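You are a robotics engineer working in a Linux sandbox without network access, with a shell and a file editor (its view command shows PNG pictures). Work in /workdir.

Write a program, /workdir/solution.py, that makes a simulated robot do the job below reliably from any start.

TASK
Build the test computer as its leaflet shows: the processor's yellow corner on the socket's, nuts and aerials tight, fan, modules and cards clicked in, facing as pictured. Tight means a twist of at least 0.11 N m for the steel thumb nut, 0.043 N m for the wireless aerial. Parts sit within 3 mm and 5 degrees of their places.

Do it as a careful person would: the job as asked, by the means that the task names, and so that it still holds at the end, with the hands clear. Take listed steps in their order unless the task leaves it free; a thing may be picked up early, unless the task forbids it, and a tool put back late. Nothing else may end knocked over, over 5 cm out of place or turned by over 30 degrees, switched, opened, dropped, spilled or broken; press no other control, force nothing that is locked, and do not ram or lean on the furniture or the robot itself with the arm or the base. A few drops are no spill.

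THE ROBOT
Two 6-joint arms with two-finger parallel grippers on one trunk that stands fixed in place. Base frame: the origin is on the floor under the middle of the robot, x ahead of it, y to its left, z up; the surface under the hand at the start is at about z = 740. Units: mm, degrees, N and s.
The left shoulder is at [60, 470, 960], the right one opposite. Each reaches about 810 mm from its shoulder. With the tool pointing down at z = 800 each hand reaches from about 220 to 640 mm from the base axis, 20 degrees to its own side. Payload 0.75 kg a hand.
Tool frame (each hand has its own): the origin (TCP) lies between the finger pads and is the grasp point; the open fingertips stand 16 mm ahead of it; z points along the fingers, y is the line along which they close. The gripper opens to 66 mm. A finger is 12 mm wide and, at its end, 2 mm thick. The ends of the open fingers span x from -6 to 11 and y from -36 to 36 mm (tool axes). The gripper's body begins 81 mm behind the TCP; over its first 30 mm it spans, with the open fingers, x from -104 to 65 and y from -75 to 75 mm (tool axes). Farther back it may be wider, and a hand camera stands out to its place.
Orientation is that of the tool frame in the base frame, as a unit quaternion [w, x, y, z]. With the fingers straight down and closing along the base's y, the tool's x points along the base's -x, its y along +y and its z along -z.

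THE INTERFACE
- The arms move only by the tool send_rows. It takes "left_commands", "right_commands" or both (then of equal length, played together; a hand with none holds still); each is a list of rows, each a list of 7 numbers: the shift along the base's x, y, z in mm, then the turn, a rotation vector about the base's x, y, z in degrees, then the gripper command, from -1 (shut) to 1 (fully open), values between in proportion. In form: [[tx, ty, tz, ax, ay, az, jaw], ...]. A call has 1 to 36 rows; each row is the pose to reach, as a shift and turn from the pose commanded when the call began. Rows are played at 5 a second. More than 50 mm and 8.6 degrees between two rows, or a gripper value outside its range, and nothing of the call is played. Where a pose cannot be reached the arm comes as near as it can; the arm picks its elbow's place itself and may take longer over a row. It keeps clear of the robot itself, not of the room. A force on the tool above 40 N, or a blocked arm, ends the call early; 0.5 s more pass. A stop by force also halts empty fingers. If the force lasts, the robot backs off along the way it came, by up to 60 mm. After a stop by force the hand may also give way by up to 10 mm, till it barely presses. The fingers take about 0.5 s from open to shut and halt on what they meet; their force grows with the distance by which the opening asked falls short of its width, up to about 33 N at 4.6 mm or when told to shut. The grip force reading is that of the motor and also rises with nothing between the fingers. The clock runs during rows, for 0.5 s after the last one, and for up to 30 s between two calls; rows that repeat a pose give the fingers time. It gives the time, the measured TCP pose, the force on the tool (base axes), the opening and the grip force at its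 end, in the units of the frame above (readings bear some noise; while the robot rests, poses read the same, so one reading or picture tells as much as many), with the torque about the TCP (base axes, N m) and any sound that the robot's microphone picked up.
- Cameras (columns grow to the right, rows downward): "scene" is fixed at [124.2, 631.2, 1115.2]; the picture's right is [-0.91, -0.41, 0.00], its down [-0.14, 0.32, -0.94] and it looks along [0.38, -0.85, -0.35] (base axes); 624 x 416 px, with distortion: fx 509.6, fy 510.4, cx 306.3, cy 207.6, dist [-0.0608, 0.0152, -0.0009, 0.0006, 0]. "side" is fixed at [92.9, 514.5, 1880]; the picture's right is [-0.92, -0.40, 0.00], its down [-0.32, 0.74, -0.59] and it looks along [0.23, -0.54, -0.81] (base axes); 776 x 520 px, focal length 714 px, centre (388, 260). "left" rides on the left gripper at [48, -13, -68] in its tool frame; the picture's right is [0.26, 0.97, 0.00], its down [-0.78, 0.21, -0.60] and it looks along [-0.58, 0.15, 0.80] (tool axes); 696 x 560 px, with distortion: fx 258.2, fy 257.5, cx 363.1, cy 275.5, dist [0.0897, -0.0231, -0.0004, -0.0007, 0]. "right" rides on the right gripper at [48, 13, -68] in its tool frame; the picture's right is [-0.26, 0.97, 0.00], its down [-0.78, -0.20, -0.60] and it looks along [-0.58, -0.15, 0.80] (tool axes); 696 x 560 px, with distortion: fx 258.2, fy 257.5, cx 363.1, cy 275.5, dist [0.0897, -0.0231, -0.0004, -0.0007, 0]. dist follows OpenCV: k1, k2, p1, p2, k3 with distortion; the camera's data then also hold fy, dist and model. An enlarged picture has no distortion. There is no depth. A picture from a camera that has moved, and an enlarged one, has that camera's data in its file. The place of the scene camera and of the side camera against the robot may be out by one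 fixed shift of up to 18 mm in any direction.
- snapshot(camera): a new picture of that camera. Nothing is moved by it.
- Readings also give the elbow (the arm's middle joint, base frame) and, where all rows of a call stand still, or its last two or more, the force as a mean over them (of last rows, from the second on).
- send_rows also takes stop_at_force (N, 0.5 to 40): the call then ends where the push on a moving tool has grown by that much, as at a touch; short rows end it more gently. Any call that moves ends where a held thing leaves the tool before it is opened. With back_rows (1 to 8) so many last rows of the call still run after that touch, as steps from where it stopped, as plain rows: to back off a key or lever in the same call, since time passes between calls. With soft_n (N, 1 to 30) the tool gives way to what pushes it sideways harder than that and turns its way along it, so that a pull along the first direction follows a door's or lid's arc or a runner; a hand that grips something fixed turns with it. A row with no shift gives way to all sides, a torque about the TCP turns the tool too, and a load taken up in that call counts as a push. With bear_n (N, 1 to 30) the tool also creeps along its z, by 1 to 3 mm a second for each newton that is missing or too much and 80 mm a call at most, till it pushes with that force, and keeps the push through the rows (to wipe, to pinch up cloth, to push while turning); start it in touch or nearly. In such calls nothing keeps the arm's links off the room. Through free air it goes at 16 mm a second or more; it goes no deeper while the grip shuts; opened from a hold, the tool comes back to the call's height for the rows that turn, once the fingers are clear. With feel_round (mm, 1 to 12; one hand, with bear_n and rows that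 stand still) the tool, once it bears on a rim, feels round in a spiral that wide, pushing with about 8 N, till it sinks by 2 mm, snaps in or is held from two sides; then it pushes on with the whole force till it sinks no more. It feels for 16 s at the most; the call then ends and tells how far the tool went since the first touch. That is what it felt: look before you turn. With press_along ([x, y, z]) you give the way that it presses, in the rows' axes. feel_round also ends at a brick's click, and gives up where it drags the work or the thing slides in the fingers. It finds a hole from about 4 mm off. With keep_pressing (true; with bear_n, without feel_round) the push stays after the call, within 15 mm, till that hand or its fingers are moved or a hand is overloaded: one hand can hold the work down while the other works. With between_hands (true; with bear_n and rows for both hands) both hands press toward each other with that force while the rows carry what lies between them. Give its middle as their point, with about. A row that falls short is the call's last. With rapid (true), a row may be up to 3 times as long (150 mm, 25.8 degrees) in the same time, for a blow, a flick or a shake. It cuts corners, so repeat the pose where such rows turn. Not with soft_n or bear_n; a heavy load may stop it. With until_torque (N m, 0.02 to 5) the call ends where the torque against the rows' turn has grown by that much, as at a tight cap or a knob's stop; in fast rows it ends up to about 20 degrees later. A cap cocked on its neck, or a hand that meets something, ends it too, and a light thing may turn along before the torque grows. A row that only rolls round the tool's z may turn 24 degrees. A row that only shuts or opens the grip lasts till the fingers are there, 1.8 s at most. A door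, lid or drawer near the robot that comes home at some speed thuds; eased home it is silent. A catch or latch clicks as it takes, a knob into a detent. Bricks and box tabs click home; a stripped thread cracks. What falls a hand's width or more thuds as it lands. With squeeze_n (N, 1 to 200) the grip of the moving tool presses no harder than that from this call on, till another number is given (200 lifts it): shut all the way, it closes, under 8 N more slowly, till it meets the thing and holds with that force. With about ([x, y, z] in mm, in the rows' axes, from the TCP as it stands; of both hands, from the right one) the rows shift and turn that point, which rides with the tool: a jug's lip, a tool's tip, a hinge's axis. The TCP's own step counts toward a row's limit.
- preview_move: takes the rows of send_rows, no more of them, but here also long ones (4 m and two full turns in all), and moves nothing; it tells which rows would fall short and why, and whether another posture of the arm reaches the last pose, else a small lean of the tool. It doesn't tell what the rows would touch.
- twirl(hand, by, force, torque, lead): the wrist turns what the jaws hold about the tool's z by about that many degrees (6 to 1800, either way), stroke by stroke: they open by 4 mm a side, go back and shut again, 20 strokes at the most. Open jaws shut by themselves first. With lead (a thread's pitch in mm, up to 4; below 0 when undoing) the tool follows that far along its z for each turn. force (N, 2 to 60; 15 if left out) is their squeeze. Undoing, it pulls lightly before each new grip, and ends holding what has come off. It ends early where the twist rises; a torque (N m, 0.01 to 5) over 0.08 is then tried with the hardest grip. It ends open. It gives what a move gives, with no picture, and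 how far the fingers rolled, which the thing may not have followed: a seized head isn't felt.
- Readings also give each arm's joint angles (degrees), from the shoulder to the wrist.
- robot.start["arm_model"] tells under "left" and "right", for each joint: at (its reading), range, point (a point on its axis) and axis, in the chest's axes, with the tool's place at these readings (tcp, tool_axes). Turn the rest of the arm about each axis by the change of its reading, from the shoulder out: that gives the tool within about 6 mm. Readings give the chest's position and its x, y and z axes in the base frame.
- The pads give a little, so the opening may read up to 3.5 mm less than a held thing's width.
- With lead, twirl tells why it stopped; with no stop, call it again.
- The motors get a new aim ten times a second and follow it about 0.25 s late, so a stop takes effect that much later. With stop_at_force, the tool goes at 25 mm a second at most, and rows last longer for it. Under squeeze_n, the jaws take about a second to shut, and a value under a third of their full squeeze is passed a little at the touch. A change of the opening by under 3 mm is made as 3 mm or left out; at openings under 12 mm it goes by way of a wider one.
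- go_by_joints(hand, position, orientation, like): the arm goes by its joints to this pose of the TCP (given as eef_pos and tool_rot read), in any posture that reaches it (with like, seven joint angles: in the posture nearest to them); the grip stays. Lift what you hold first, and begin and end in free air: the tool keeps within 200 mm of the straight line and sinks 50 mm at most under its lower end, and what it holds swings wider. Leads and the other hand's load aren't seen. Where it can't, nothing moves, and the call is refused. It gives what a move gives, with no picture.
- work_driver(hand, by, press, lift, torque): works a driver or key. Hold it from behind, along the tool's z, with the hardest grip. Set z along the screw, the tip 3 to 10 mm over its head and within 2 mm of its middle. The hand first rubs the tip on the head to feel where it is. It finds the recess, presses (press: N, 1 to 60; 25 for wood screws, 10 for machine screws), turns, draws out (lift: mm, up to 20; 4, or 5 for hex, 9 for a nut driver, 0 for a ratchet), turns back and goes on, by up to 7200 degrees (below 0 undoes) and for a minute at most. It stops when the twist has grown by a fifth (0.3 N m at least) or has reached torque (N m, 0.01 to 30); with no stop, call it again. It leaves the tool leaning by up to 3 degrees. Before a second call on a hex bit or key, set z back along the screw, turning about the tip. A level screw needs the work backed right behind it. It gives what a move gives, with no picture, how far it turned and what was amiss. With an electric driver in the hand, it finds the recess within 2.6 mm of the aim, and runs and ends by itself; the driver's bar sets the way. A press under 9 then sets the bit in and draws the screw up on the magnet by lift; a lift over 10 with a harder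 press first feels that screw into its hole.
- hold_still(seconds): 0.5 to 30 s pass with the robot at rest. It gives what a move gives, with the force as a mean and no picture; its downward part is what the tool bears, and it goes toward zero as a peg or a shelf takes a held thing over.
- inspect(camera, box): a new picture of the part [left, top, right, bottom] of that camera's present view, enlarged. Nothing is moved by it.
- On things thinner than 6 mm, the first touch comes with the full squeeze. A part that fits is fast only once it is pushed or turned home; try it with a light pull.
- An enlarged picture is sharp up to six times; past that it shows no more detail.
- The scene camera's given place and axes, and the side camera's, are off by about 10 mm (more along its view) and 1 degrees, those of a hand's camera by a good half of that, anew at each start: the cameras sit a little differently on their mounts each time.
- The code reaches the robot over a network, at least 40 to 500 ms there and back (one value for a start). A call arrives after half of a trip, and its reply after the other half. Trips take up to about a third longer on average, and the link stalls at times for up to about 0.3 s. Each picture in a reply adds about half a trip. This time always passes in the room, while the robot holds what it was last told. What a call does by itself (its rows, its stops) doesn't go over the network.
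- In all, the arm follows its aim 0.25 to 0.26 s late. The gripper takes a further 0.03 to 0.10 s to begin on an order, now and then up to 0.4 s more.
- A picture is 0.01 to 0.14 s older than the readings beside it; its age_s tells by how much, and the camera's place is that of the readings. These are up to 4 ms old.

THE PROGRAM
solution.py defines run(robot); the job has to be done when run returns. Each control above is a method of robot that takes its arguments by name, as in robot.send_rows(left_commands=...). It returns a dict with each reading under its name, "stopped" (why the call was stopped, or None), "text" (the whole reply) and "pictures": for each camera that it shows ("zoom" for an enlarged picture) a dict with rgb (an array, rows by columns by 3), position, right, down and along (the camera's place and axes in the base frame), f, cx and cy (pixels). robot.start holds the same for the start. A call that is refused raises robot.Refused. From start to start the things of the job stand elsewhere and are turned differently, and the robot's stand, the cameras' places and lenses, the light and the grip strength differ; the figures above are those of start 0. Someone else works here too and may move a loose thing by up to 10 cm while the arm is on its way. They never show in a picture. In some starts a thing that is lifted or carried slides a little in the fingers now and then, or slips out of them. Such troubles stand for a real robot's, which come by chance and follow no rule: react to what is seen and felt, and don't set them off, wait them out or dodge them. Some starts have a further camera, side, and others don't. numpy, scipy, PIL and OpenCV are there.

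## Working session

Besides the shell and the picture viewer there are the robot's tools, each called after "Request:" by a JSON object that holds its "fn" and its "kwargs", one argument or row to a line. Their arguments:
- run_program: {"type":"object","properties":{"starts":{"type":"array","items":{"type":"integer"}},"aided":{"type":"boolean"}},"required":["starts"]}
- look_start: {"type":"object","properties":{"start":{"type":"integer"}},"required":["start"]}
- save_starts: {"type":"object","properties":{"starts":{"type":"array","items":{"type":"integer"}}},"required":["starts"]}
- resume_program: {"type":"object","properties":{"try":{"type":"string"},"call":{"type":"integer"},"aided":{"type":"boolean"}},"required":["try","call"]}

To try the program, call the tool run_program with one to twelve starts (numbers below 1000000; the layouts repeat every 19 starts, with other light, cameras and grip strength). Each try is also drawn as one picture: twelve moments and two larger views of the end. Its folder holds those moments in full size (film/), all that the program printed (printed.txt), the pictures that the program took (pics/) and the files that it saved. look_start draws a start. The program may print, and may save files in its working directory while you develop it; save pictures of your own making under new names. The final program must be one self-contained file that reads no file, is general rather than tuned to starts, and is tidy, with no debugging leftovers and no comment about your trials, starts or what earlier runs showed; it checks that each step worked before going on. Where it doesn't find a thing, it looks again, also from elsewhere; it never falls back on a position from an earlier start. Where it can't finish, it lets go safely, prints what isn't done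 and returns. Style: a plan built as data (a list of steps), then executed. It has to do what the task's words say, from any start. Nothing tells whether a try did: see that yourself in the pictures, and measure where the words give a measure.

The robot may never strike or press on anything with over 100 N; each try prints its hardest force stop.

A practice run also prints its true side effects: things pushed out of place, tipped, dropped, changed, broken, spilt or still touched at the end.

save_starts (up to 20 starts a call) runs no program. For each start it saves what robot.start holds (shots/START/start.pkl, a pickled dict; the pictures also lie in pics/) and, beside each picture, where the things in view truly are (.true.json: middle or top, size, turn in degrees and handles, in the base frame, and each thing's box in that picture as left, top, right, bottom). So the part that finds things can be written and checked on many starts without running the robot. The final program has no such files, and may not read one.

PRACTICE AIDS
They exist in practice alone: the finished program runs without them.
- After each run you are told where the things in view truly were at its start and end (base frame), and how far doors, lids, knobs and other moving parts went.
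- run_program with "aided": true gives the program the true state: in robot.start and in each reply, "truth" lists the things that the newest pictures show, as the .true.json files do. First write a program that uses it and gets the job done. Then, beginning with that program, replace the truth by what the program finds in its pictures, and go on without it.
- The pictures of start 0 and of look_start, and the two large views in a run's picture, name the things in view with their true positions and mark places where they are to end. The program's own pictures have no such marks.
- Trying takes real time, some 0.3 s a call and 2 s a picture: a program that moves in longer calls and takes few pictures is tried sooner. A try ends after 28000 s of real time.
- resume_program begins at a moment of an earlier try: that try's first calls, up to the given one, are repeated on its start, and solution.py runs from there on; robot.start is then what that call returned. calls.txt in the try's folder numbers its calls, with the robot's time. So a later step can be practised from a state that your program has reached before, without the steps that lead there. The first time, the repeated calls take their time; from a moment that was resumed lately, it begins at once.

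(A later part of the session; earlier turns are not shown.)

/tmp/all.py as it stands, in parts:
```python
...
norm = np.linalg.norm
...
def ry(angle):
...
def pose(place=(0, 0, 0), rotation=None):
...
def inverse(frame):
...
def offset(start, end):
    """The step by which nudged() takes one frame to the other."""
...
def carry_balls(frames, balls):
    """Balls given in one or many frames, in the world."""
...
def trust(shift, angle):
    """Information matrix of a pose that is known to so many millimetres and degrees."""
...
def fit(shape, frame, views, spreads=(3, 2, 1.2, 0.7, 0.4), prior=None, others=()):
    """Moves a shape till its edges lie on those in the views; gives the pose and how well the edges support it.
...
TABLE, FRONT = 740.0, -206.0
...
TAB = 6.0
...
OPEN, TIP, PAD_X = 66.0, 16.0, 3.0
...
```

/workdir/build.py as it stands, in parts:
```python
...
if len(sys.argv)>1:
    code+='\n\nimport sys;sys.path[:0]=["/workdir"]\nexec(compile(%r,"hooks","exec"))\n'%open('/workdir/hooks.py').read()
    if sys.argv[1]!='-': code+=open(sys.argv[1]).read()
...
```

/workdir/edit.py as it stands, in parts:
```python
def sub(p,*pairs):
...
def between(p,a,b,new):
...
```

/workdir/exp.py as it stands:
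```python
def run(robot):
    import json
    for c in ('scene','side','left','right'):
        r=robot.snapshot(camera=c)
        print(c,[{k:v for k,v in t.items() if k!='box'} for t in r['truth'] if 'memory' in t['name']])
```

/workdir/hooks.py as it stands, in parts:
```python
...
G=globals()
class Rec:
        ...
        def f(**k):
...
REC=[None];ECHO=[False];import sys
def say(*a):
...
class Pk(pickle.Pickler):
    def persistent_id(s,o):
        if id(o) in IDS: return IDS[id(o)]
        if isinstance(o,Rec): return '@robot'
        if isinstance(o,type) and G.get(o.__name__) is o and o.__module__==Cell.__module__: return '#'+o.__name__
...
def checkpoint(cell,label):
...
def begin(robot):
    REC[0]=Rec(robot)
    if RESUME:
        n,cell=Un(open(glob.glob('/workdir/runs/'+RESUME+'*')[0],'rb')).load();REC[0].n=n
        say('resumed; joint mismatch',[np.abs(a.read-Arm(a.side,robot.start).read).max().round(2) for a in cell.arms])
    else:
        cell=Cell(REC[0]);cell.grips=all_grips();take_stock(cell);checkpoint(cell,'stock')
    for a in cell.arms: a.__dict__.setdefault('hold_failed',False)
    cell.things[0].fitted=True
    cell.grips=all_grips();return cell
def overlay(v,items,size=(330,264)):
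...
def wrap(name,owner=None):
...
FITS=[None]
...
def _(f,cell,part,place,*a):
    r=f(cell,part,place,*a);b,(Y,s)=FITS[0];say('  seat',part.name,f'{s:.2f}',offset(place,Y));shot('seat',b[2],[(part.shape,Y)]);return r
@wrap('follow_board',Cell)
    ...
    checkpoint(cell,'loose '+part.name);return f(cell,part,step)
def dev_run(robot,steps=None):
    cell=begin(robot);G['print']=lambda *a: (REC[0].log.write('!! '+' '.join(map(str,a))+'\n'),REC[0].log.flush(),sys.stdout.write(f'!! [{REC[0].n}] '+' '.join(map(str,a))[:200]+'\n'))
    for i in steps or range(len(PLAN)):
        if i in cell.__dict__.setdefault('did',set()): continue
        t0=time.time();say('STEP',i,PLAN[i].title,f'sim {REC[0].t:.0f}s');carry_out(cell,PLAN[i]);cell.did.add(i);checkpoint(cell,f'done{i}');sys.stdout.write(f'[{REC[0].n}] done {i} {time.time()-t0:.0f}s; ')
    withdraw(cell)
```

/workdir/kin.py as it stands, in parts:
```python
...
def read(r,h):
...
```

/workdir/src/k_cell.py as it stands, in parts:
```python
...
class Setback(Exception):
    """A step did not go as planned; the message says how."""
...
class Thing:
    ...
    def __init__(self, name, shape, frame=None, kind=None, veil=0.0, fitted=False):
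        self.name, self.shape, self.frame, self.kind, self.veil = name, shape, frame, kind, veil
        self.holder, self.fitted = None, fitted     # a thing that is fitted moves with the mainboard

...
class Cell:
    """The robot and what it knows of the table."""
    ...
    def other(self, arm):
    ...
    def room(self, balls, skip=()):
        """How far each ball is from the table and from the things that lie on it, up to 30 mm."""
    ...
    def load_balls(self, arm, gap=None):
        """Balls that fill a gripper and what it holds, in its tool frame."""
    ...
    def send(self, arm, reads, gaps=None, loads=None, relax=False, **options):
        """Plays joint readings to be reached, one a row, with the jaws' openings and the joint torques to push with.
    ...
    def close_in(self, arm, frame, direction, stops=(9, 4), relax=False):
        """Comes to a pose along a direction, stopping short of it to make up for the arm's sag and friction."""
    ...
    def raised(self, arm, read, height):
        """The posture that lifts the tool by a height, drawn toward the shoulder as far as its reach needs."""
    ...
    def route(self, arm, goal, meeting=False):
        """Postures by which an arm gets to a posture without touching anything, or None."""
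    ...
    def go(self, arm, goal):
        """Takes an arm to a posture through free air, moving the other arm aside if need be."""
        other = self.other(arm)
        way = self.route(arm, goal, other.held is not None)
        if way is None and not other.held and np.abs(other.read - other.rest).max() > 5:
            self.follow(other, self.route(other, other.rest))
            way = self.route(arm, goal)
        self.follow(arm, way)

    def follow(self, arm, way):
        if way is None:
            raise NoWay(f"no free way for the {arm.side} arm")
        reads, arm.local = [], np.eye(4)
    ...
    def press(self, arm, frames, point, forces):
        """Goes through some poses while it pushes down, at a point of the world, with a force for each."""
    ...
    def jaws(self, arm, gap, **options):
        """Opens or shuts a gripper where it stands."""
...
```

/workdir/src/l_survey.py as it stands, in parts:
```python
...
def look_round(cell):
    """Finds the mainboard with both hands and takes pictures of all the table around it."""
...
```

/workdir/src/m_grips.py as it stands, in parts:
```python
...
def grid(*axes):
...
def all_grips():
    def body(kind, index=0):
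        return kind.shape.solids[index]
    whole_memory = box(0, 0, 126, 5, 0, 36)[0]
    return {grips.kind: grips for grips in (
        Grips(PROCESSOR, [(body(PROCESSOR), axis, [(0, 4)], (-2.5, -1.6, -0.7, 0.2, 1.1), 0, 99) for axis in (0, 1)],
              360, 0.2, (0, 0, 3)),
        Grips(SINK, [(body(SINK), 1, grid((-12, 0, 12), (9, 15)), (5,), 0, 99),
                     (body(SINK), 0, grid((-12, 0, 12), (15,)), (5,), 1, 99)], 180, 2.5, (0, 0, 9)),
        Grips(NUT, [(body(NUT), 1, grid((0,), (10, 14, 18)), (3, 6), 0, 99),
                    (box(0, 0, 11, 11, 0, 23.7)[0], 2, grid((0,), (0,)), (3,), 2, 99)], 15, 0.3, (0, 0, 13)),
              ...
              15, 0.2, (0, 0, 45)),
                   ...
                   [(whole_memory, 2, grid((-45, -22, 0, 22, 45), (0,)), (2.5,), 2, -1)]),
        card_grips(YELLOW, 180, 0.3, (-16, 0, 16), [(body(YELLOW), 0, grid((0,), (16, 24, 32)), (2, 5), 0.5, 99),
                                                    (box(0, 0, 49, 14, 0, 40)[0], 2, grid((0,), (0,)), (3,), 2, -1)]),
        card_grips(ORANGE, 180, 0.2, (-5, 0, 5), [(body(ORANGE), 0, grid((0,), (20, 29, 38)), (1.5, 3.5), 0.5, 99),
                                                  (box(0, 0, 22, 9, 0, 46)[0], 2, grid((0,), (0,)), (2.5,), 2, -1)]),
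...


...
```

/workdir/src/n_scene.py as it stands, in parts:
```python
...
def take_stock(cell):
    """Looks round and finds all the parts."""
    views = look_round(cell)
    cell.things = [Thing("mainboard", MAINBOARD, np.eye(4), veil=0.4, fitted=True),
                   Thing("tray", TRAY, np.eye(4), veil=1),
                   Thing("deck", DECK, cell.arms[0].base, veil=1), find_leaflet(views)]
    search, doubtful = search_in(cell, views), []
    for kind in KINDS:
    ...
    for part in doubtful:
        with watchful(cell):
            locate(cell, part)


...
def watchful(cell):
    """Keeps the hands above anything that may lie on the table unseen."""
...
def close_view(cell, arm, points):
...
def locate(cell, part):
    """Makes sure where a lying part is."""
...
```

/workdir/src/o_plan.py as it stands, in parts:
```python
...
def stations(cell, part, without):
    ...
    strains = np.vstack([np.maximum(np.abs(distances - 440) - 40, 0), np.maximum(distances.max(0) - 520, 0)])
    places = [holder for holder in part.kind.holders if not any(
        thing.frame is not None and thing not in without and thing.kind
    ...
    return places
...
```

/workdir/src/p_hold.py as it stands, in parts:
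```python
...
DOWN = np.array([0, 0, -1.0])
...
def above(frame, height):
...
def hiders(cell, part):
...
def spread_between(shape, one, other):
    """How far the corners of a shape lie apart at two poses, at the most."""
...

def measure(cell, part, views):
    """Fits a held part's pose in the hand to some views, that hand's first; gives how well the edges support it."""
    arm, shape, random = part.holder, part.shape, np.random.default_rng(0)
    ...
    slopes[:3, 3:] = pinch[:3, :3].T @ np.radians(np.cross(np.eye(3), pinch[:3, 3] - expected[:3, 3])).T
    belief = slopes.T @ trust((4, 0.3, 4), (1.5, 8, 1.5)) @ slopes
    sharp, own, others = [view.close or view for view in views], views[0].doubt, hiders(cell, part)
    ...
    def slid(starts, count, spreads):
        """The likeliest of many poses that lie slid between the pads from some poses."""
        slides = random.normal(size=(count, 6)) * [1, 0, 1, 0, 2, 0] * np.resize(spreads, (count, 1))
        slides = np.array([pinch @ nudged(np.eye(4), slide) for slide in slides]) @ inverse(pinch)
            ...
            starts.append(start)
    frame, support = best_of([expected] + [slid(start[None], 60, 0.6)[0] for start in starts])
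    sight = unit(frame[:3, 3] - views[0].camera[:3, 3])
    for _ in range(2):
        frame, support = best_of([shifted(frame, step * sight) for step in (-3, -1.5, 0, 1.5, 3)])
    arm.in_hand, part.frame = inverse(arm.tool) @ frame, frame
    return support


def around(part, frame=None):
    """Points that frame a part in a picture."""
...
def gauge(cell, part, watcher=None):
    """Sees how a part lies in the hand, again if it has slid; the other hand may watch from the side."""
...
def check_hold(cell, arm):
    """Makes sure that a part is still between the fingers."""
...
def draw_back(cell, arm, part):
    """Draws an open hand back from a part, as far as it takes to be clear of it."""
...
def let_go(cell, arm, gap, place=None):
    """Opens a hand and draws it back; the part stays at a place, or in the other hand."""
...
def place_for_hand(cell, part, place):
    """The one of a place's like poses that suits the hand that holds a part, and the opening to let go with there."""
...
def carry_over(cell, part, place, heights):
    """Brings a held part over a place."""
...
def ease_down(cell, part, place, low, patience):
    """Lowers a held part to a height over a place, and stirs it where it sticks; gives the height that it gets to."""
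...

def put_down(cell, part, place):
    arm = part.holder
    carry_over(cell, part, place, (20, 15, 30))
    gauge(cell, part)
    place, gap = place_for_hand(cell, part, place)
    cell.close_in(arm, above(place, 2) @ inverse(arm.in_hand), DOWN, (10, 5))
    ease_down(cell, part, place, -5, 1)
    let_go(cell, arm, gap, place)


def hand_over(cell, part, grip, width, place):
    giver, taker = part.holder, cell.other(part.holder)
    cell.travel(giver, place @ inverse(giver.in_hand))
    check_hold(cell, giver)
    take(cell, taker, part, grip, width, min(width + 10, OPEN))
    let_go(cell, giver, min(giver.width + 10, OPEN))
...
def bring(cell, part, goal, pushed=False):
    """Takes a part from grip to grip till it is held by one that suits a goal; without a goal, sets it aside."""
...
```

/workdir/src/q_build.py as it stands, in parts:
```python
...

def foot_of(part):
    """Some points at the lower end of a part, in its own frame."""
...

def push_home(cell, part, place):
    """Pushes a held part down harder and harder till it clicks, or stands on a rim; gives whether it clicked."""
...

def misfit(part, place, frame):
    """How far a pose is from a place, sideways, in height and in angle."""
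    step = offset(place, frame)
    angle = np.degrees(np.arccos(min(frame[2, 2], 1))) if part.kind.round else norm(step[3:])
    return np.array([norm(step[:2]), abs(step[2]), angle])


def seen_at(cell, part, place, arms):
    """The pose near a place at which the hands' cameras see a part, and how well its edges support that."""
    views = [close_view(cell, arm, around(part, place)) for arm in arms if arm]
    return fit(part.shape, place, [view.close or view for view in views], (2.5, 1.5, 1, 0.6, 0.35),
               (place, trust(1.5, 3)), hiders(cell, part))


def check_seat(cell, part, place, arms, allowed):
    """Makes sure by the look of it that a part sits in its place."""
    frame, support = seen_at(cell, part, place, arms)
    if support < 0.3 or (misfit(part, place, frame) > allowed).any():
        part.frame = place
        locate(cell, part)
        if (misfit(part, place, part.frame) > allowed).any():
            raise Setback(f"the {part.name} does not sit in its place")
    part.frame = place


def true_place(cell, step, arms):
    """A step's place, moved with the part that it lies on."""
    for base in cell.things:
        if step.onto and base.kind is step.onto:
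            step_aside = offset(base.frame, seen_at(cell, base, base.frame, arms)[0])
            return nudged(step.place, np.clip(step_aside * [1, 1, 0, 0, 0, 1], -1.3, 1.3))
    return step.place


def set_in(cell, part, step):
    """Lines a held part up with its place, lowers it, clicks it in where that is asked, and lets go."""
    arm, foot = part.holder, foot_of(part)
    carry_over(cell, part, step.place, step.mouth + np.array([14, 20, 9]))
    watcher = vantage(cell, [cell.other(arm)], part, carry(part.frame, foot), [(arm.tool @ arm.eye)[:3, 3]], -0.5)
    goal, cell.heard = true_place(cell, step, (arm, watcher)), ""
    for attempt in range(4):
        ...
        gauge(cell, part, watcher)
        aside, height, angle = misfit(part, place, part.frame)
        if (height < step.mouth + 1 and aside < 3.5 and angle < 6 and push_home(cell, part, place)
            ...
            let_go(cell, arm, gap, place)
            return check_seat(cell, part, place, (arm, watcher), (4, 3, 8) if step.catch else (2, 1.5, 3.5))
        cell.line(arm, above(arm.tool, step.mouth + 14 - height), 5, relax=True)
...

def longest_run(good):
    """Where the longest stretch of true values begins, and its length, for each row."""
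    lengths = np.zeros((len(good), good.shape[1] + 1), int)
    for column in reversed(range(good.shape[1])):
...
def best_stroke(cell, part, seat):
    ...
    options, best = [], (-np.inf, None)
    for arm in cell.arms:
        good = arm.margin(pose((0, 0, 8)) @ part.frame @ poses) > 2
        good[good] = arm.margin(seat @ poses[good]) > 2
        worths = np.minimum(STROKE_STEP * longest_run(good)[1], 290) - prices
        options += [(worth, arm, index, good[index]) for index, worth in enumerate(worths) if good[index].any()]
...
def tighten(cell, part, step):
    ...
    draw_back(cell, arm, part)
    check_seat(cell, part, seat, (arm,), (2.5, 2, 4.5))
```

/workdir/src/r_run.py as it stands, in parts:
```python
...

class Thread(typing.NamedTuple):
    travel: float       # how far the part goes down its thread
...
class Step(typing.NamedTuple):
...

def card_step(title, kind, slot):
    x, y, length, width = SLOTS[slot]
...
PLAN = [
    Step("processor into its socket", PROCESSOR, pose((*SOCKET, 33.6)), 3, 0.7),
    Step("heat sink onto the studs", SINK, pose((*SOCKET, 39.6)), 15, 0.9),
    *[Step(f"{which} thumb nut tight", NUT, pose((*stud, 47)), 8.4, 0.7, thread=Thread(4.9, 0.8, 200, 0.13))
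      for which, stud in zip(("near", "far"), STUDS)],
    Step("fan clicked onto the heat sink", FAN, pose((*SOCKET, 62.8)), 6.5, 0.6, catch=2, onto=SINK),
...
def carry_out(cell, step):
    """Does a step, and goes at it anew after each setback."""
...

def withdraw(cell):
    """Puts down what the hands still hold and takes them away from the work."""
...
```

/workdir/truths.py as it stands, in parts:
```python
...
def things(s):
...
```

```bash
cd /workdir; cp -r src bak_src_5; cat > /tmp/e.py <<'E'
from edit import *
sub('m_grips.py',("grid((0,), (16, 24, 32)), (2, 5), 0.5, 99)","grid((0,), (16, 24, 32)), (2, 5), 0.5, -1)"),
 ("grid((0,), (20, 29, 38)), (1.5, 3.5), 0.5, 99)","grid((0,), (20, 29, 38)), (1.5, 3.5), 0.5, -1)"))
sub('p_hold.py',
 ('''def measure(cell, part, views):
    """Fits a held part's pose in the hand to some views, that hand's first; gives how well the edges support it."""''',
  '''def measure(cell, part, views, swing=8):
    """Fits a held part's pose in the hand to some views, that hand's first; gives how well the edges support it.

    The part may have swung between the pads by about so many degrees.
    """'''),
 ("(1.5, 8, 1.5)","(1.5, swing, 1.5)"),("[1, 0, 1, 0, 2, 0] * np.resize","[1, 0, 1, 0, swing / 4, 0] * np.resize"),
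 ("slid(start[None], 60, 0.6)[0]","slid(start[None], 8 * swing, 0.6)[0]"),
 ('''    for _ in range(2):
        before = part.frame
        measure(cell, part, [close_view(cell, arm, around(part)) for arm in (part.holder, watcher) if arm])
        if spread_between(part.shape, before, part.frame) < 4:
            break
''','''    for swing in (8, 8, 45):
        before = part.frame
        views = [close_view(cell, arm, around(part)) for arm in (part.holder, watcher) if arm]
        support = measure(cell, part, views, swing)
        if support > 0.35 and (spread_between(part.shape, before, part.frame) < 4 or swing > 8):
            break
'''))
s=open('/workdir/src/p_hold.py').read()
i=s.index('def put_down');moved=s[i:];open('/workdir/src/p_hold.py','w').write(s[:i].rstrip()+'\n')
r=open('/workdir/src/r_run.py').read();i=r.index('class Thread');j=r.index('def card_step');types=r[i:j];open('/workdir/src/r_run.py','w').write(r[:i]+r[j:])
moved='''def put_down(cell, part, place):
    """Stands a held part in a holder, which is tried but once, or lays it on the table."""
    arm = part.holder
    if any(place is holder for holder in part.holders):
        part.holders = [holder for holder in part.holders if holder is not place]
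        return set_in(cell, part, Step("", part.kind, place, TAB, 1.1))
    carry_over(cell, part, place, (20, 15, 30))
    gauge(cell, part)
    place, gap = place_for_hand(cell, part, place)
    cell.close_in(arm, above(place, 2) @ inverse(arm.in_hand), DOWN, (10, 5))
    ease_down(cell, part, place, -5, 1)
    let_go(cell, arm, gap, place)


'''+moved[moved.index('def hand_over'):]
sub('q_build.py',("def foot_of(part):",types+"def foot_of(part):"),("def longest_run(good):",moved+"\n\ndef longest_run(good):"))
between('q_build.py','def push_home','def true_place','''def misfit(part, place, frame):
    """How far a pose is from a place: sideways, in height, in angle, and in the height of its body's highest corner."""
    step, body = offset(place, frame), part.shape.solids[0]
    angle = np.degrees(np.arccos(min(frame[2, 2], 1))) if part.kind.round else norm(step[3:])
    return np.array([norm(step[:2]), abs(step[2]), angle, step[2] + np.abs(frame[2, :2]) @ body[3:5]])


def push_home(cell, part, place):
    """Pushes a held part down harder and harder till it clicks, or stands on a rim; gives whether it clicked."""
    arm, force, heights = part.holder, 0, []
    for more in range(4, 37, 4):
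        heights.append(part.frame[2, 3] - place[2, 3])
        gives_way = misfit(part, place, part.frame)[0] > 4 or heights[-1] < -4
        if "snap" in cell.heard or gives_way or (force >= 16 and heights[-1] > max(heights[1] - 0.5, 3)):
            break
        tool = above(place, max(heights[-1] - 1, 0)) @ inverse(arm.in_hand)
        cell.press(arm, [tool] * 4, place[:3, 3], [(force + more) / 2, more, more, more])
        force = more
    tool = above(place, max(part.frame[2, 3] - place[2, 3], 0)) @ inverse(arm.in_hand)
    cell.press(arm, [tool] * 4, place[:3, 3], force * np.array([0.6, 0.3, 0, 0]))
    return "snap" in cell.heard


def seen_at(cell, part, place, arms):
    """The pose near a place at which the hands' cameras see a part, and how well its edges support that."""
    views = [close_view(cell, arm, around(part, place)) for arm in arms if arm]
    length = part.shape.solids[0, 3]
    starts = [place] + [place @ pose((0, 0, 2.5), ry(np.degrees(rise / length))) for rise in (-2.5, 2.5) if length > 30]
    return max((fit(part.shape, start, [view.close or view for view in views], (2.5, 1.5, 1, 0.6, 0.35),
                    (start, trust(1.5, 3)), hiders(cell, part)) for start in starts), key=lambda found: found[1])


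def check_seat(cell, part, place, arms, allowed):
    """Makes sure by the look of it that a part sits in its place."""
    frame, support = seen_at(cell, part, place, arms)
    if support < 0.3 or (misfit(part, place, frame) > allowed).any():
        part.frame = place
        locate(cell, part)
        if (misfit(part, place, part.frame) > allowed).any():
            raise Setback(f"the {part.name} does not sit in its place")
    part.frame = place


''')
sub('q_build.py',("aside, height, angle = misfit(part, place, part.frame)","aside, height, angle, _ = misfit(part, place, part.frame)"),
 ("(4, 3, 8) if step.catch else (2, 1.5, 3.5))","(4, 3, 8, 3.5) if step.catch else (2, 1.5, 3.5, 2))"),("(2.5, 2, 4.5))","(2.5, 2, 4.5, 3))"))
sub('o_plan.py',("for holder in part.kind.holders if not any(","for holder in part.holders if not any("))
sub('k_cell.py',("        self.holder, self.fitted = None, fitted ","        self.holders = kind.holders if kind else []\n        self.holder, self.fitted = None, fitted "),
 ('''            way = self.route(arm, goal)
        self.follow(arm, way)
''','''            way = self.route(arm, goal)
        if way is None and self.room(carry_balls(arm.tool, self.load_balls(arm))).min() < 2:
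            self.send(arm, list(np.linspace(arm.aim, self.raised(arm, arm.aim, 40), 9)[1:]), relax=True)
            way = self.route(arm, goal, other.held is not None)
        self.follow(arm, way)
'''))
between('r_run.py','def withdraw',None,'''def set_down(cell, arm):
    """Lowers what a hand holds straight down till it stands on something, and lets go."""
    with contextlib.suppress(Setback):
        ease_down(cell, arm.held, above(arm.held.frame, -250), 0, 1)
    let_go(cell, arm, min(arm.width + 12, OPEN), arm.held.frame)


def withdraw(cell):
    """Puts down what the hands still hold and takes them away from the work."""
    for arm in cell.arms * 2:
        with contextlib.suppress(Setback, ValueError):
            check_hold(cell, arm)
            if arm.held:
                bring(cell, arm.held, None)
        with contextlib.suppress(Setback):
            if arm.held:
                set_down(cell, arm)
            cell.go(arm, arm.rest)


def persist(title, action, tries):
    """Does something, and goes at it anew after each setback."""
    setback = None
    for _ in range(tries):
        try:
            return action(setback)
        except (Setback, ValueError) as trouble:
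            print(f"{title}: {trouble}")
            setback = trouble
    raise Setback(f"{setback}")


def run(robot):
    cell, done = Cell(robot), 0
    cell.grips = all_grips()
    try:
        take_stock(cell)
        for step in PLAN:
            carry_out(cell, step)
            done += 1
    except Setback as setback:
        print(f"Not done, as {setback}: " + ", ".join(step.title for step in PLAN[done:]))
    withdraw(cell)
''')
between('r_run.py','def persist','def run(','')
sub('n_scene.py',('''    views = look_round(cell)
    cell.things''','''    try:
        views = look_round(cell)
    except Setback:
        views = look_round(cell)
    cell.things'''),('''        with watchful(cell):
            locate(cell, part)
''','''        with watchful(cell), contextlib.suppress(Setback):
            locate(cell, part)
'''))
sub('l_survey.py',('''    for arm in cell.arms:
        cell.go(arm, arm.rest)
    views = []''','''    for arm in cell.arms:
        cell.go(arm, arm.rest)
        arm.rough_base, arm.errors, arm.sightings = pose((0, 0, -TABLE)), np.zeros(21), []
    cell.things, views = [], []'''))
E
./py /tmp/e.py
./py - <<'E'
s=open('/workdir/hooks.py').read()
s=s[:s.index("def dev_run")]+'''QUICK=[False]
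class Enough(Exception): pass
@wrap('send',Cell)
def _(f,cell,arm,reads,*a,**k):
    if 'until_torque' in k and QUICK[0]:
        cell.strokes+=1
        if cell.strokes>QUICK[0]: cell.quick_arm=arm;raise Enough
    try: return f(cell,arm,reads,*a,**k)
    except Stopped as e:
        say('  stopped',e);raise
@wrap('tighten')
def _(f,cell,part,step):
    cell.strokes=0
    try: return f(cell,part,step)
    except Enough:
        arm=cell.quick_arm;cell.jaws(arm,arm.gap+12,squeeze_n=200);draw_back(cell,arm,part);seen_at(cell,part,part.frame,(arm,))
def dev_run(robot,steps=None,quick=0):
    QUICK[0]=quick;t0=time.time();cell=begin(robot);bad=[0];times=[f'stock {time.time()-t0:.0f}']
    def pr(*a):
        REC[0].log.write('!! '+' '.join(map(str,a))+'\\n');REC[0].log.flush();sys.stdout.write(f'!! [{REC[0].n}] '+' '.join(map(str,a))[:200]+'\\n');bad[0]+=1
        if bad[0]>4: raise Enough
    G['print']=pr
    for i in steps or range(len(PLAN)):
        if i in cell.__dict__.setdefault('did',set()): continue
        t0=time.time();say('STEP',i,PLAN[i].title,f'sim {REC[0].t:.0f}s');bad[0]=0
        try: carry_out(cell,PLAN[i]);cell.did.add(i);checkpoint(cell,f'done{i}');times.append(f'{i}:{time.time()-t0:.0f}')
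        except (Enough,Setback): checkpoint(cell,f'failed{i}');times.append(f'{i}:FAILED');bad[0]=-99;withdraw(cell)
    withdraw(cell);sys.stdout.write(' '.join(times)+f' calls {REC[0].n} sim {REC[0].t:.0f}\\n')
'''
s=s.replace("r=f(cell,part,place,*a);b,(Y,s)=FITS[0];","r=f(cell,part,place,*a);b=FITS[0][0];Y,s=r;")
s=s.replace("    cell.things[0].fitted=True\n","    for t in cell.things: t.__dict__.setdefault('holders',t.kind.holders if t.kind else [])\n")
open('/workdir/hooks.py','w').write(s)
E
echo 'def run(robot): dev_run(robot,quick=2)' > exp.py; ./py build.py exp.py; sed -n 1,30p src/q_build.py
```

```text
from p_hold import *


# ---------------------------------------------------------------- building the parts in

STROKE_STEP = 6     # degrees a row, in turning a part down its thread


class Thread(typing.NamedTuple):
    travel: float       # how far the part goes down its thread
    pitch: float
    squeeze: float      # the grip, which slips before the thread can strip
    twist: float        # the torque at which a stroke ends


class Step(typing.NamedTuple):
    title: str
    kind: Kind
    place: np.ndarray   # where the part comes to sit; one with a thread, before it is turned
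    mouth: float        # how far above that it enters
    play: float         # by how much it may miss sideways there
    catch: float = 0.0  # how far above its place it meets a catch that it has to be pushed past
    thread: Thread = None
    onto: Kind = None   # the part that it lies on


def foot_of(part):
    """Some points at the lower end of a part, in its own frame."""
    low = part.shape.points[part.shape.points[:, 2] < 5]
    return low[pick_some(12, len(low))]
```

Request:
{"fn": "run_program", "kwargs": {
  "starts": [0,3]
}}

```text
start 0: the program ran to its end; ended at 2922 s after 1747 calls; force stops 1, the hardest at 46 N; side effects: none; picture: runs/037_start0/film.png
truly, at the start (base frame, mm): processor middle [320.0, 80.0, 765.0], turned -90.0 degrees; copper heat sink middle [299.0, 169.0, 767.0], turned -71.0 degrees; steel thumb nut middle [542.0, 106.0, 759.0], turned -170.0 degrees; steel thumb nut middle [590.0, -116.0, 748.0], turned -131.0 degrees; cooler fan middle [400.0, 80.0, 759.0], turned -90.0 degrees; red memory stick middle [495.0, -305.0, 773.0], turned -90.0 degrees; red memory stick middle [495.0, -350.0, 773.0], turned -90.0 degrees; yellow power module middle [528.0, -475.0, 756.0], turned -90.0 degrees; orange drive module middle [450.0, -415.0, 778.0], turned -90.0 degrees; graphics card middle [334.0, -472.0, 760.0], turned 162.0 degrees; blue sound card middle [315.0, -372.0, 780.0], turned -90.0 degrees; wireless aerial middle [540.0, 200.0, 803.0], turned -90.0 degrees; wireless aerial middle [485.0, 145.0, 803.0], turned -90.0 degrees; test bench mainboard middle [440.0, -120.0, 774.0], turned -90.0 degrees; computer parts board middle [425.0, -120.0, 751.0], turned -90.0 degrees; test computer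 leaflet middle [751.0, -116.0, 873.0], turned -99.0 degrees
truly, at the end (base frame, mm): processor middle [472.0, -85.0, 776.0], turned -90.0 degrees; copper heat sink middle [472.0, -85.0, 794.0], turned -90.0 degrees; steel thumb nut middle [533.0, -85.0, 799.0], turned -4.0 degrees; steel thumb nut middle [413.0, -85.0, 798.0], turned 62.0 degrees; cooler fan middle [472.0, -85.0, 811.0], turned 180.0 degrees; red memory stick middle [472.0, -17.0, 790.0], turned -90.0 degrees; red memory stick middle [472.0, -153.0, 790.0], turned -90.0 degrees; yellow power module middle [505.0, -205.0, 792.0], turned 90.0 degrees; orange drive module middle [433.0, -205.0, 795.0], turned -90.0 degrees; graphics card middle [378.0, -72.0, 804.0], turned -90.0 degrees; blue sound card middle [336.0, -48.0, 797.0], turned -90.0 degrees; wireless aerial middle [352.0, -250.0, 835.0], turned 101.0 degrees; wireless aerial middle [522.0, -249.0, 835.0], turned -171.0 degrees; computer parts board middle [424.0, -120.0, 751.0], turned -90.0 degrees; test bench mainboard middle [437.0, -122.0, 774.0], turned -90.0 degrees; test computer leaflet middle [751.0, -116.0, 873.0], turned -99.0 degrees
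n
!! [241] processor into its socket: the left arm was stopped in row 15 (right hand): the held thing left the tool; the commanded pose is now the measured one
!! [241] processor into its socket: the processor has slipped from the right hand
!! [309] processor into its socket: the right arm was stopped in row 5 (right hand): the held thing left the tool; the commanded pose is now the measured one
!! [309] processor into its socket: the processor has slipped from the right hand
!! [376] near thumb nut tight: the thumb nut is not where it was
!! [594] far thumb nut tight: there is no room to turn the thumb nut
!! [594] far thumb nut tight: there is no room to turn the thumb nut
!! [594] far thumb nut tight: there is no room to turn the thumb nut
!! [594] far thumb nut tight: there is no room to turn the thumb nut
!! [594] far thumb nut tight: there is no room to turn the thumb nut
!! [728] left memory stick clicked in: the right arm was stopped in row 4 (right hand): the force on the tool passed its limit at 46 N (the readings are from after the stop); the commanded pose is now the meas
!! [877] left memory stick clicked in: the memory stick does not go in
!! [1076] yellow module clicked in: the right arm was stopped in row 6 (right hand): the held thing left the tool; the commanded pose is now the measured one
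!! [1076] yellow module clicked in: the yellow module has slipped from the right hand
!! [1195] yellow module clicked in: the yellow module does not go in
!! [1423] sound card clicked in: the right arm was stopped in row 30 (right hand): the held thing left the tool; the commanded pose is now the measured one
!! [1423] sound card clicked in: the sound card has slipped from the right hand
!! [1546] sound card clicked in: the sound card does not sit in its place
!! [1650] far aerial tight: no free way for the right arm
!! [1652] far aerial tight: no free way for the right arm
!! [1654] far aerial tight: no free way for the right arm
!! [1656] far aerial tight: no free way for the right arm
!! [1658] far aerial tight: no free way for the right arm
!! [1735] near aerial tight: no free way for the right arm
!! [1737] near aerial tight: no free way for the right arm
!! [1739] near aerial tight: no free way for the right arm
!! [1741] near aerial tight: no free way for the right arm
!! [1743] near aerial tight: no free way for the right arm
stock 124 0:FAILED 1:51 2:212 3:FAILED 4:61 5:396 6:64 7:92 8:405 9:102 10:252 11:FAILED 12:FAILED calls 1747 sim 2922

start 3: the program ran to its end; ended at 2734 s after 1323 calls; force stops 0; side effects: none; picture: runs/037_start3/film.png
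truly, at the start (base frame, mm): processor middle [370.0, 180.0, 765.0], turned -90.0 degrees; copper heat sink middle [378.0, 296.0, 767.0], turned -100.0 degrees; steel thumb nut middle [509.0, 355.0, 748.0], turned -167.0 degrees; steel thumb nut middle [641.0, 239.0, 748.0], turned 75.0 degrees; cooler fan middle [450.0, 180.0, 759.0], turned -90.0 degrees; red memory stick middle [545.0, -205.0, 773.0], turned -90.0 degrees; red memory stick middle [545.0, -250.0, 773.0], turned -90.0 degrees; yellow power module middle [613.0, -376.0, 756.0], turned -90.0 degrees; orange drive module middle [500.0, -315.0, 778.0], turned -90.0 degrees; graphics card middle [425.0, -272.0, 787.0], turned -90.0 degrees; blue sound card middle [365.0, -272.0, 780.0], turned -90.0 degrees; wireless aerial middle [590.0, 300.0, 803.0], turned -90.0 degrees; wireless aerial middle [535.0, 245.0, 803.0], turned -90.0 degrees; test bench mainboard middle [490.0, -20.0, 774.0], turned -90.0 degrees; computer parts board middle [475.0, -20.0, 751.0], turned -90.0 degrees
truly, at the end (base frame, mm): processor middle [524.0, 15.0, 776.0], turned -91.0 degrees; copper heat sink middle [378.0, 296.0, 767.0], turned -100.0 degrees; steel thumb nut middle [509.0, 355.0, 748.0], turned -167.0 degrees; steel thumb nut middle [641.0, 239.0, 748.0], turned 75.0 degrees; cooler fan middle [450.0, 180.0, 759.0], turned -90.0 degrees; red memory stick middle [296.0, 58.0, 749.0], turned 0.0 degrees; red memory stick middle [545.0, -250.0, 773.0], turned -90.0 degrees; yellow power module middle [469.0, -409.0, 747.0], turned -180.0 degrees; orange drive module middle [482.0, -105.0, 795.0], turned 89.0 degrees; graphics card middle [430.0, 28.0, 804.0], turned -91.0 degrees; blue sound card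 middle [388.0, 54.0, 797.0], turned -91.0 degrees; wireless aerial middle [590.0, 300.0, 803.0], turned -90.0 degrees; wireless aerial middle [535.0, 245.0, 803.0], turned -90.0 degrees
d of the fan
!! [389] fan clicked onto the heat sink: the left hand did not get hold of the fan
!! [409] fan clicked onto the heat sink: the left hand did not get hold of the fan
!! [428] fan clicked onto the heat sink: the left hand did not get hold of the fan
!! [447] fan clicked onto the heat sink: the left hand did not get hold of the fan
!! [497] left memory stick clicked in: the left hand did not get hold of the memory stick
!! [514] left memory stick clicked in: the left hand did not get hold of the memory stick
!! [531] left memory stick clicked in: the left hand did not get hold of the memory stick
!! [549] left memory stick clicked in: the left hand did not get hold of the memory stick
!! [551] left memory stick clicked in: no free way for the left arm
!! [688] right memory stick clicked in: the memory stick does not go in
!! [712] right memory stick clicked in: the left hand did not get hold of the memory stick
!! [729] right memory stick clicked in: the left hand did not get hold of the memory stick
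!! [751] right memory stick clicked in: the left hand did not get hold of the memory stick
!! [770] right memory stick clicked in: the left hand did not get hold of the memory stick
!! [933] yellow module clicked in: the left hand did not get hold of the yellow module
!! [952] yellow module clicked in: the left hand did not get hold of the yellow module
!! [971] yellow module clicked in: the left hand did not get hold of the yellow module
!! [986] yellow module clicked in: the yellow module is not where it was
!! [1004] yellow module clicked in: the left hand did not get hold of the yellow module
!! [1135] far aerial tight: the left hand did not get hold of the aerial
!! [1155] far aerial tight: the left hand did not get hold of the aerial
!! [1174] far aerial tight: the left hand did not get hold of the aerial
!! [1193] far aerial tight: the left hand did not get hold of the aerial
!! [1213] far aerial tight: the left hand did not get hold of the aerial
!! [1237] near aerial tight: the left hand did not get hold of the aerial
!! [1256] near aerial tight: the left hand did not get hold of the aerial
!! [1275] near aerial tight: the left hand did not get hold of the aerial
!! [1295] near aerial tight: the left hand did not get hold of the aerial
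!! [1315] near aerial tight: the left hand did not get hold of the aerial
stock 100 0:57 1:FAILED 2:FAILED 3:FAILED 4:FAILED 5:FAILED 6:FAILED 7:83 8:FAILED 9:75 10:85 11:FAILED 12:FAILED calls 1323 sim 2734
```

```bash
cd /workdir; grep -v "press" runs/037_start3/log.txt | cut -c1-210 | head -70
```

```text
[62] STEP 0 processor into its socket sim 129s
[68]   find processor 0.42 [-120.17  198.66   24.17] tilt 0.5 moved 1.2 0 twins [0.42 0.37 0.37 0.35]
[68]   plan processor left set in 0.0s 4.4
[76]   land 4 calls [-0.27  0.61  0.28  0.27 -0.2  -0.29]
[78]   shut left gap 34.9 force 25.8
[78]   take processor left tilt 31 open 56 sup 0.82 refit [ 0.11  0.99 -0.15 -0.81 -0.32  0.05] gap 34.9/36.0 miss [ 0.37 -0.57  1.01 -0.06 -0.3  -0.01]
[81]   measure processor sup 0.78 gap 34.9 change [-0.33 -0.31 -0.04  0.14 -0.89  0.3 ] doubt [0.7]
[81]   plan processor left set in 0.0s 1.3
[81]   set_in left tilt 30.80000000000001
[87]   measure processor sup 0.72 gap 34.9 change [ 0.46 -0.12 -0.91 -0.33  0.31 -0.28] doubt [0.15, 0.15]
[90]   land 3 calls [-0.46  0.07 -1.43  0.15 -0.02  0.01]
[97]   measure processor sup 0.71 gap 34.9 change [-0.45  0.2   0.45 -0.06  0.43 -0.14] doubt [0.15, 0.15]
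[103]   seat processor 0.76 [-0.26  0.05 -0.46 -0.02  0.24 -0.1 ]
[103] STEP 1 heat sink onto the studs sim 228s
[109]   find heat sink 0.43 [-112.02  316.1    27.71] tilt 0.4 moved 0.9 0 twins [0.43 0.27]
[109]   plan heat sink left set in 0.0s 3.0
[115]    >> send_rows left hand out of reach, approached as far as the arm can: row 4 (row 4: the arm would meet the robot's body; short by 4.0 mm and 0.0 degrees)
[116]    >> send_rows left hand out of reach, approached as far as the arm can: row 1 (row 1: the arm would meet the robot's body; short by 17.0 mm and 2.0 degrees)
[117]    >> send_rows left hand out of reach, approached as far as the arm can: row 1 (row 1: the arm would meet the robot's body; short by 4.0 mm and 0.0 degrees)
[118]    >> send_rows left hand out of reach, approached as far as the arm can: row 1 (row 1: the arm would meet the robot's body; short by 4.0 mm and 0.0 degrees)
[121]   land 7 calls [-49.59   9.29  58.97   0.52  -0.26   0.05]
[123]   take heat sink left tilt 40 open 66 sup 0.69 refit [ 0.42 -0.66  0.1  -0.66  0.37  0.06] gap 65.7/54.0 miss [-58.98   7.65  71.65   0.54  -0.22  -0.29]
!! heat sink onto the studs: the left hand did not get hold of the heat sink
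[129]   find heat sink 0.44 [-111.72  315.89   26.7 ] tilt 0.5 moved 1.1 1 twins [0.44 0.28]
[129]   plan heat sink left set in 0.0s 3.4
[142]   land 7 calls [-45.2   11.54  55.01  -0.94   0.22  -0.1 ]
[144]   take heat sink left tilt 30 open 66 sup 0.70 refit [ 0.44 -0.15  0.29  0.56  0.24  0.05] gap 65.7/54.0 miss [-49.47 -10.54  93.1   -1.08   0.17  -0.78]
!! heat sink onto the studs: the left hand did not get hold of the heat sink
[150]   find heat sink 0.47 [-111.36  315.99   28.25] tilt 0.6 moved 1.6 1 twins [0.47 0.23]
[150]   plan heat sink left set in 0.0s 3.5
[161]   land 7 calls [-51.02  -0.96  55.89  -1.21  -1.97  -2.89]
[163]   take heat sink left tilt 39 open 66 sup 0.59 refit [-0.64  0.22 -0.79  0.33 -0.01  0.2 ] gap 65.7/54.0 miss [-47.31  27.98  91.76  -1.65  -2.04  -2.85]
!! heat sink onto the studs: the left hand did not get hold of the heat sink
[169]   find heat sink 0.43 [-112.    315.81   27.05] tilt 1.1 moved 1.4 1 twins [0.43 0.28]
[169]   plan heat sink left set in 0.0s 3.6
[181]   land 7 calls [-48.42  12.31  57.21  -0.29  -1.69  -0.66]
[183]   take heat sink left tilt 40 open 66 sup 0.59 refit [-0.01  0.1   0.08 -0.76  0.03  0.03] gap 65.7/54.0 miss [-80.3   10.97  92.73  -0.77  -1.18  -1.75]
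!! heat sink onto the studs: the left hand did not get hold of the heat sink
[189]   find heat sink 0.45 [-112.2   316.3    27.53] tilt 0.5 moved 0.7 1 twins [0.45 0.27]
[189]   plan heat sink left set in 0.0s 4.7
[201]   land 7 calls [-48.88  11.12  56.75   1.07  -0.28   0.09]
[203]   take heat sink left tilt 40 open 66 sup 0.70 refit [ 0.33 -0.52  0.22 -0.26  0.76 -0.11] gap 65.7/54.0 miss [-65.45   9.1   79.27   0.72  -0.15  -0.36]
!! heat sink onto the studs: the left hand did not get hold of the heat sink
[208] STEP 2 near thumb nut tight sim 452s
[217]   find thumb nut 0.42 [151.08 259.76   8.66] tilt 91.2 moved 0.9 76 twins [0.42 0.28]
!! near thumb nut tight: there is no room to hold the thumb nut
[226]   find thumb nut 0.46 [151.44 259.55   8.37] tilt 91.4 moved 0.5 0 twins [0.46 0.28]
!! near thumb nut tight: there is no room to hold the thumb nut
[235]   find thumb nut 0.45 [151.33 259.55   8.71] tilt 91.5 moved 0.4 52 twins [0.45 0.28]
!! near thumb nut tight: there is no room to hold the thumb nut
[241]   find aerial 0.52 [ 99.82 319.92  63.86] tilt 0.0 moved 1.8 0 twins [0.52 0.13]
[241]   plan aerial left put down 18.1s 4.2 L:put down
[253]   land 7 calls [-57.08  -1.86  54.07   2.48  -0.9   -0.67]
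[255]   take aerial left tilt 70 open 29 sup 0.58 refit [-0.03 -0.1   0.   -0.   -0.05 -0.  ] gap 29.8/9.4 miss [-84.31  24.81  73.61   2.15  -1.31  -0.39]
!! near thumb nut tight: the left hand did not get hold of the aerial
[261]   find aerial 0.51 [ 99.53 320.    64.01] tilt 0.1 moved 0.3 0 twins [0.51 0.15]
[261]   plan aerial left put down 21.9s 5.3 L:put down
[273]   land 7 calls [-52.68  -2.04  50.78   0.83  -3.01  -0.07]
[275]   take aerial left tilt 90 open 29 sup 0.47 refit [ 0.09 -0.06 -0.06  0.1   0.22  0.  ] gap 29.8/9.4 miss [-66.21  38.74  54.65   0.75  -3.27  -0.37]
!! near thumb nut tight: the left hand did not get hold of the aerial
[279] STEP 3 far thumb nut tight sim 664s
[288]   find thumb nut 0.43 [150.76 259.53   9.1 ] tilt 90.7 moved 0.7 130 twins [0.43 0.28]
!! far thumb nut tight: there is no room to hold the thumb nut
[297]   find thumb nut 0.44 [150.7  259.53   9.19] tilt 90.8 moved 0.1 77 twins [0.44 0.24]
!! far thumb nut tight: there is no room to hold the thumb nut
[306]   find thumb nut 0.44 [150.58 259.58   9.21] tilt 90.8 moved 0.1 0 twins [0.44 0.27]
[306]   plan thumb nut left hand over 0.8s 36.2 L:hand over R:set in
[317]   land 7 calls [-45.65  24.3   57.65   0.21  -2.81   0.91]
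[319]   take thumb nut left tilt 12 open 44 sup 0.71 refit [-0.09  0.36  0.4  -0.34  0.09 -0.32] gap 43.9/23.7 miss [-54.93  22.91  97.91  -0.13  -2.25   0.46]
!! far thumb nut tight: the left hand did not get hold of the thumb nut
```

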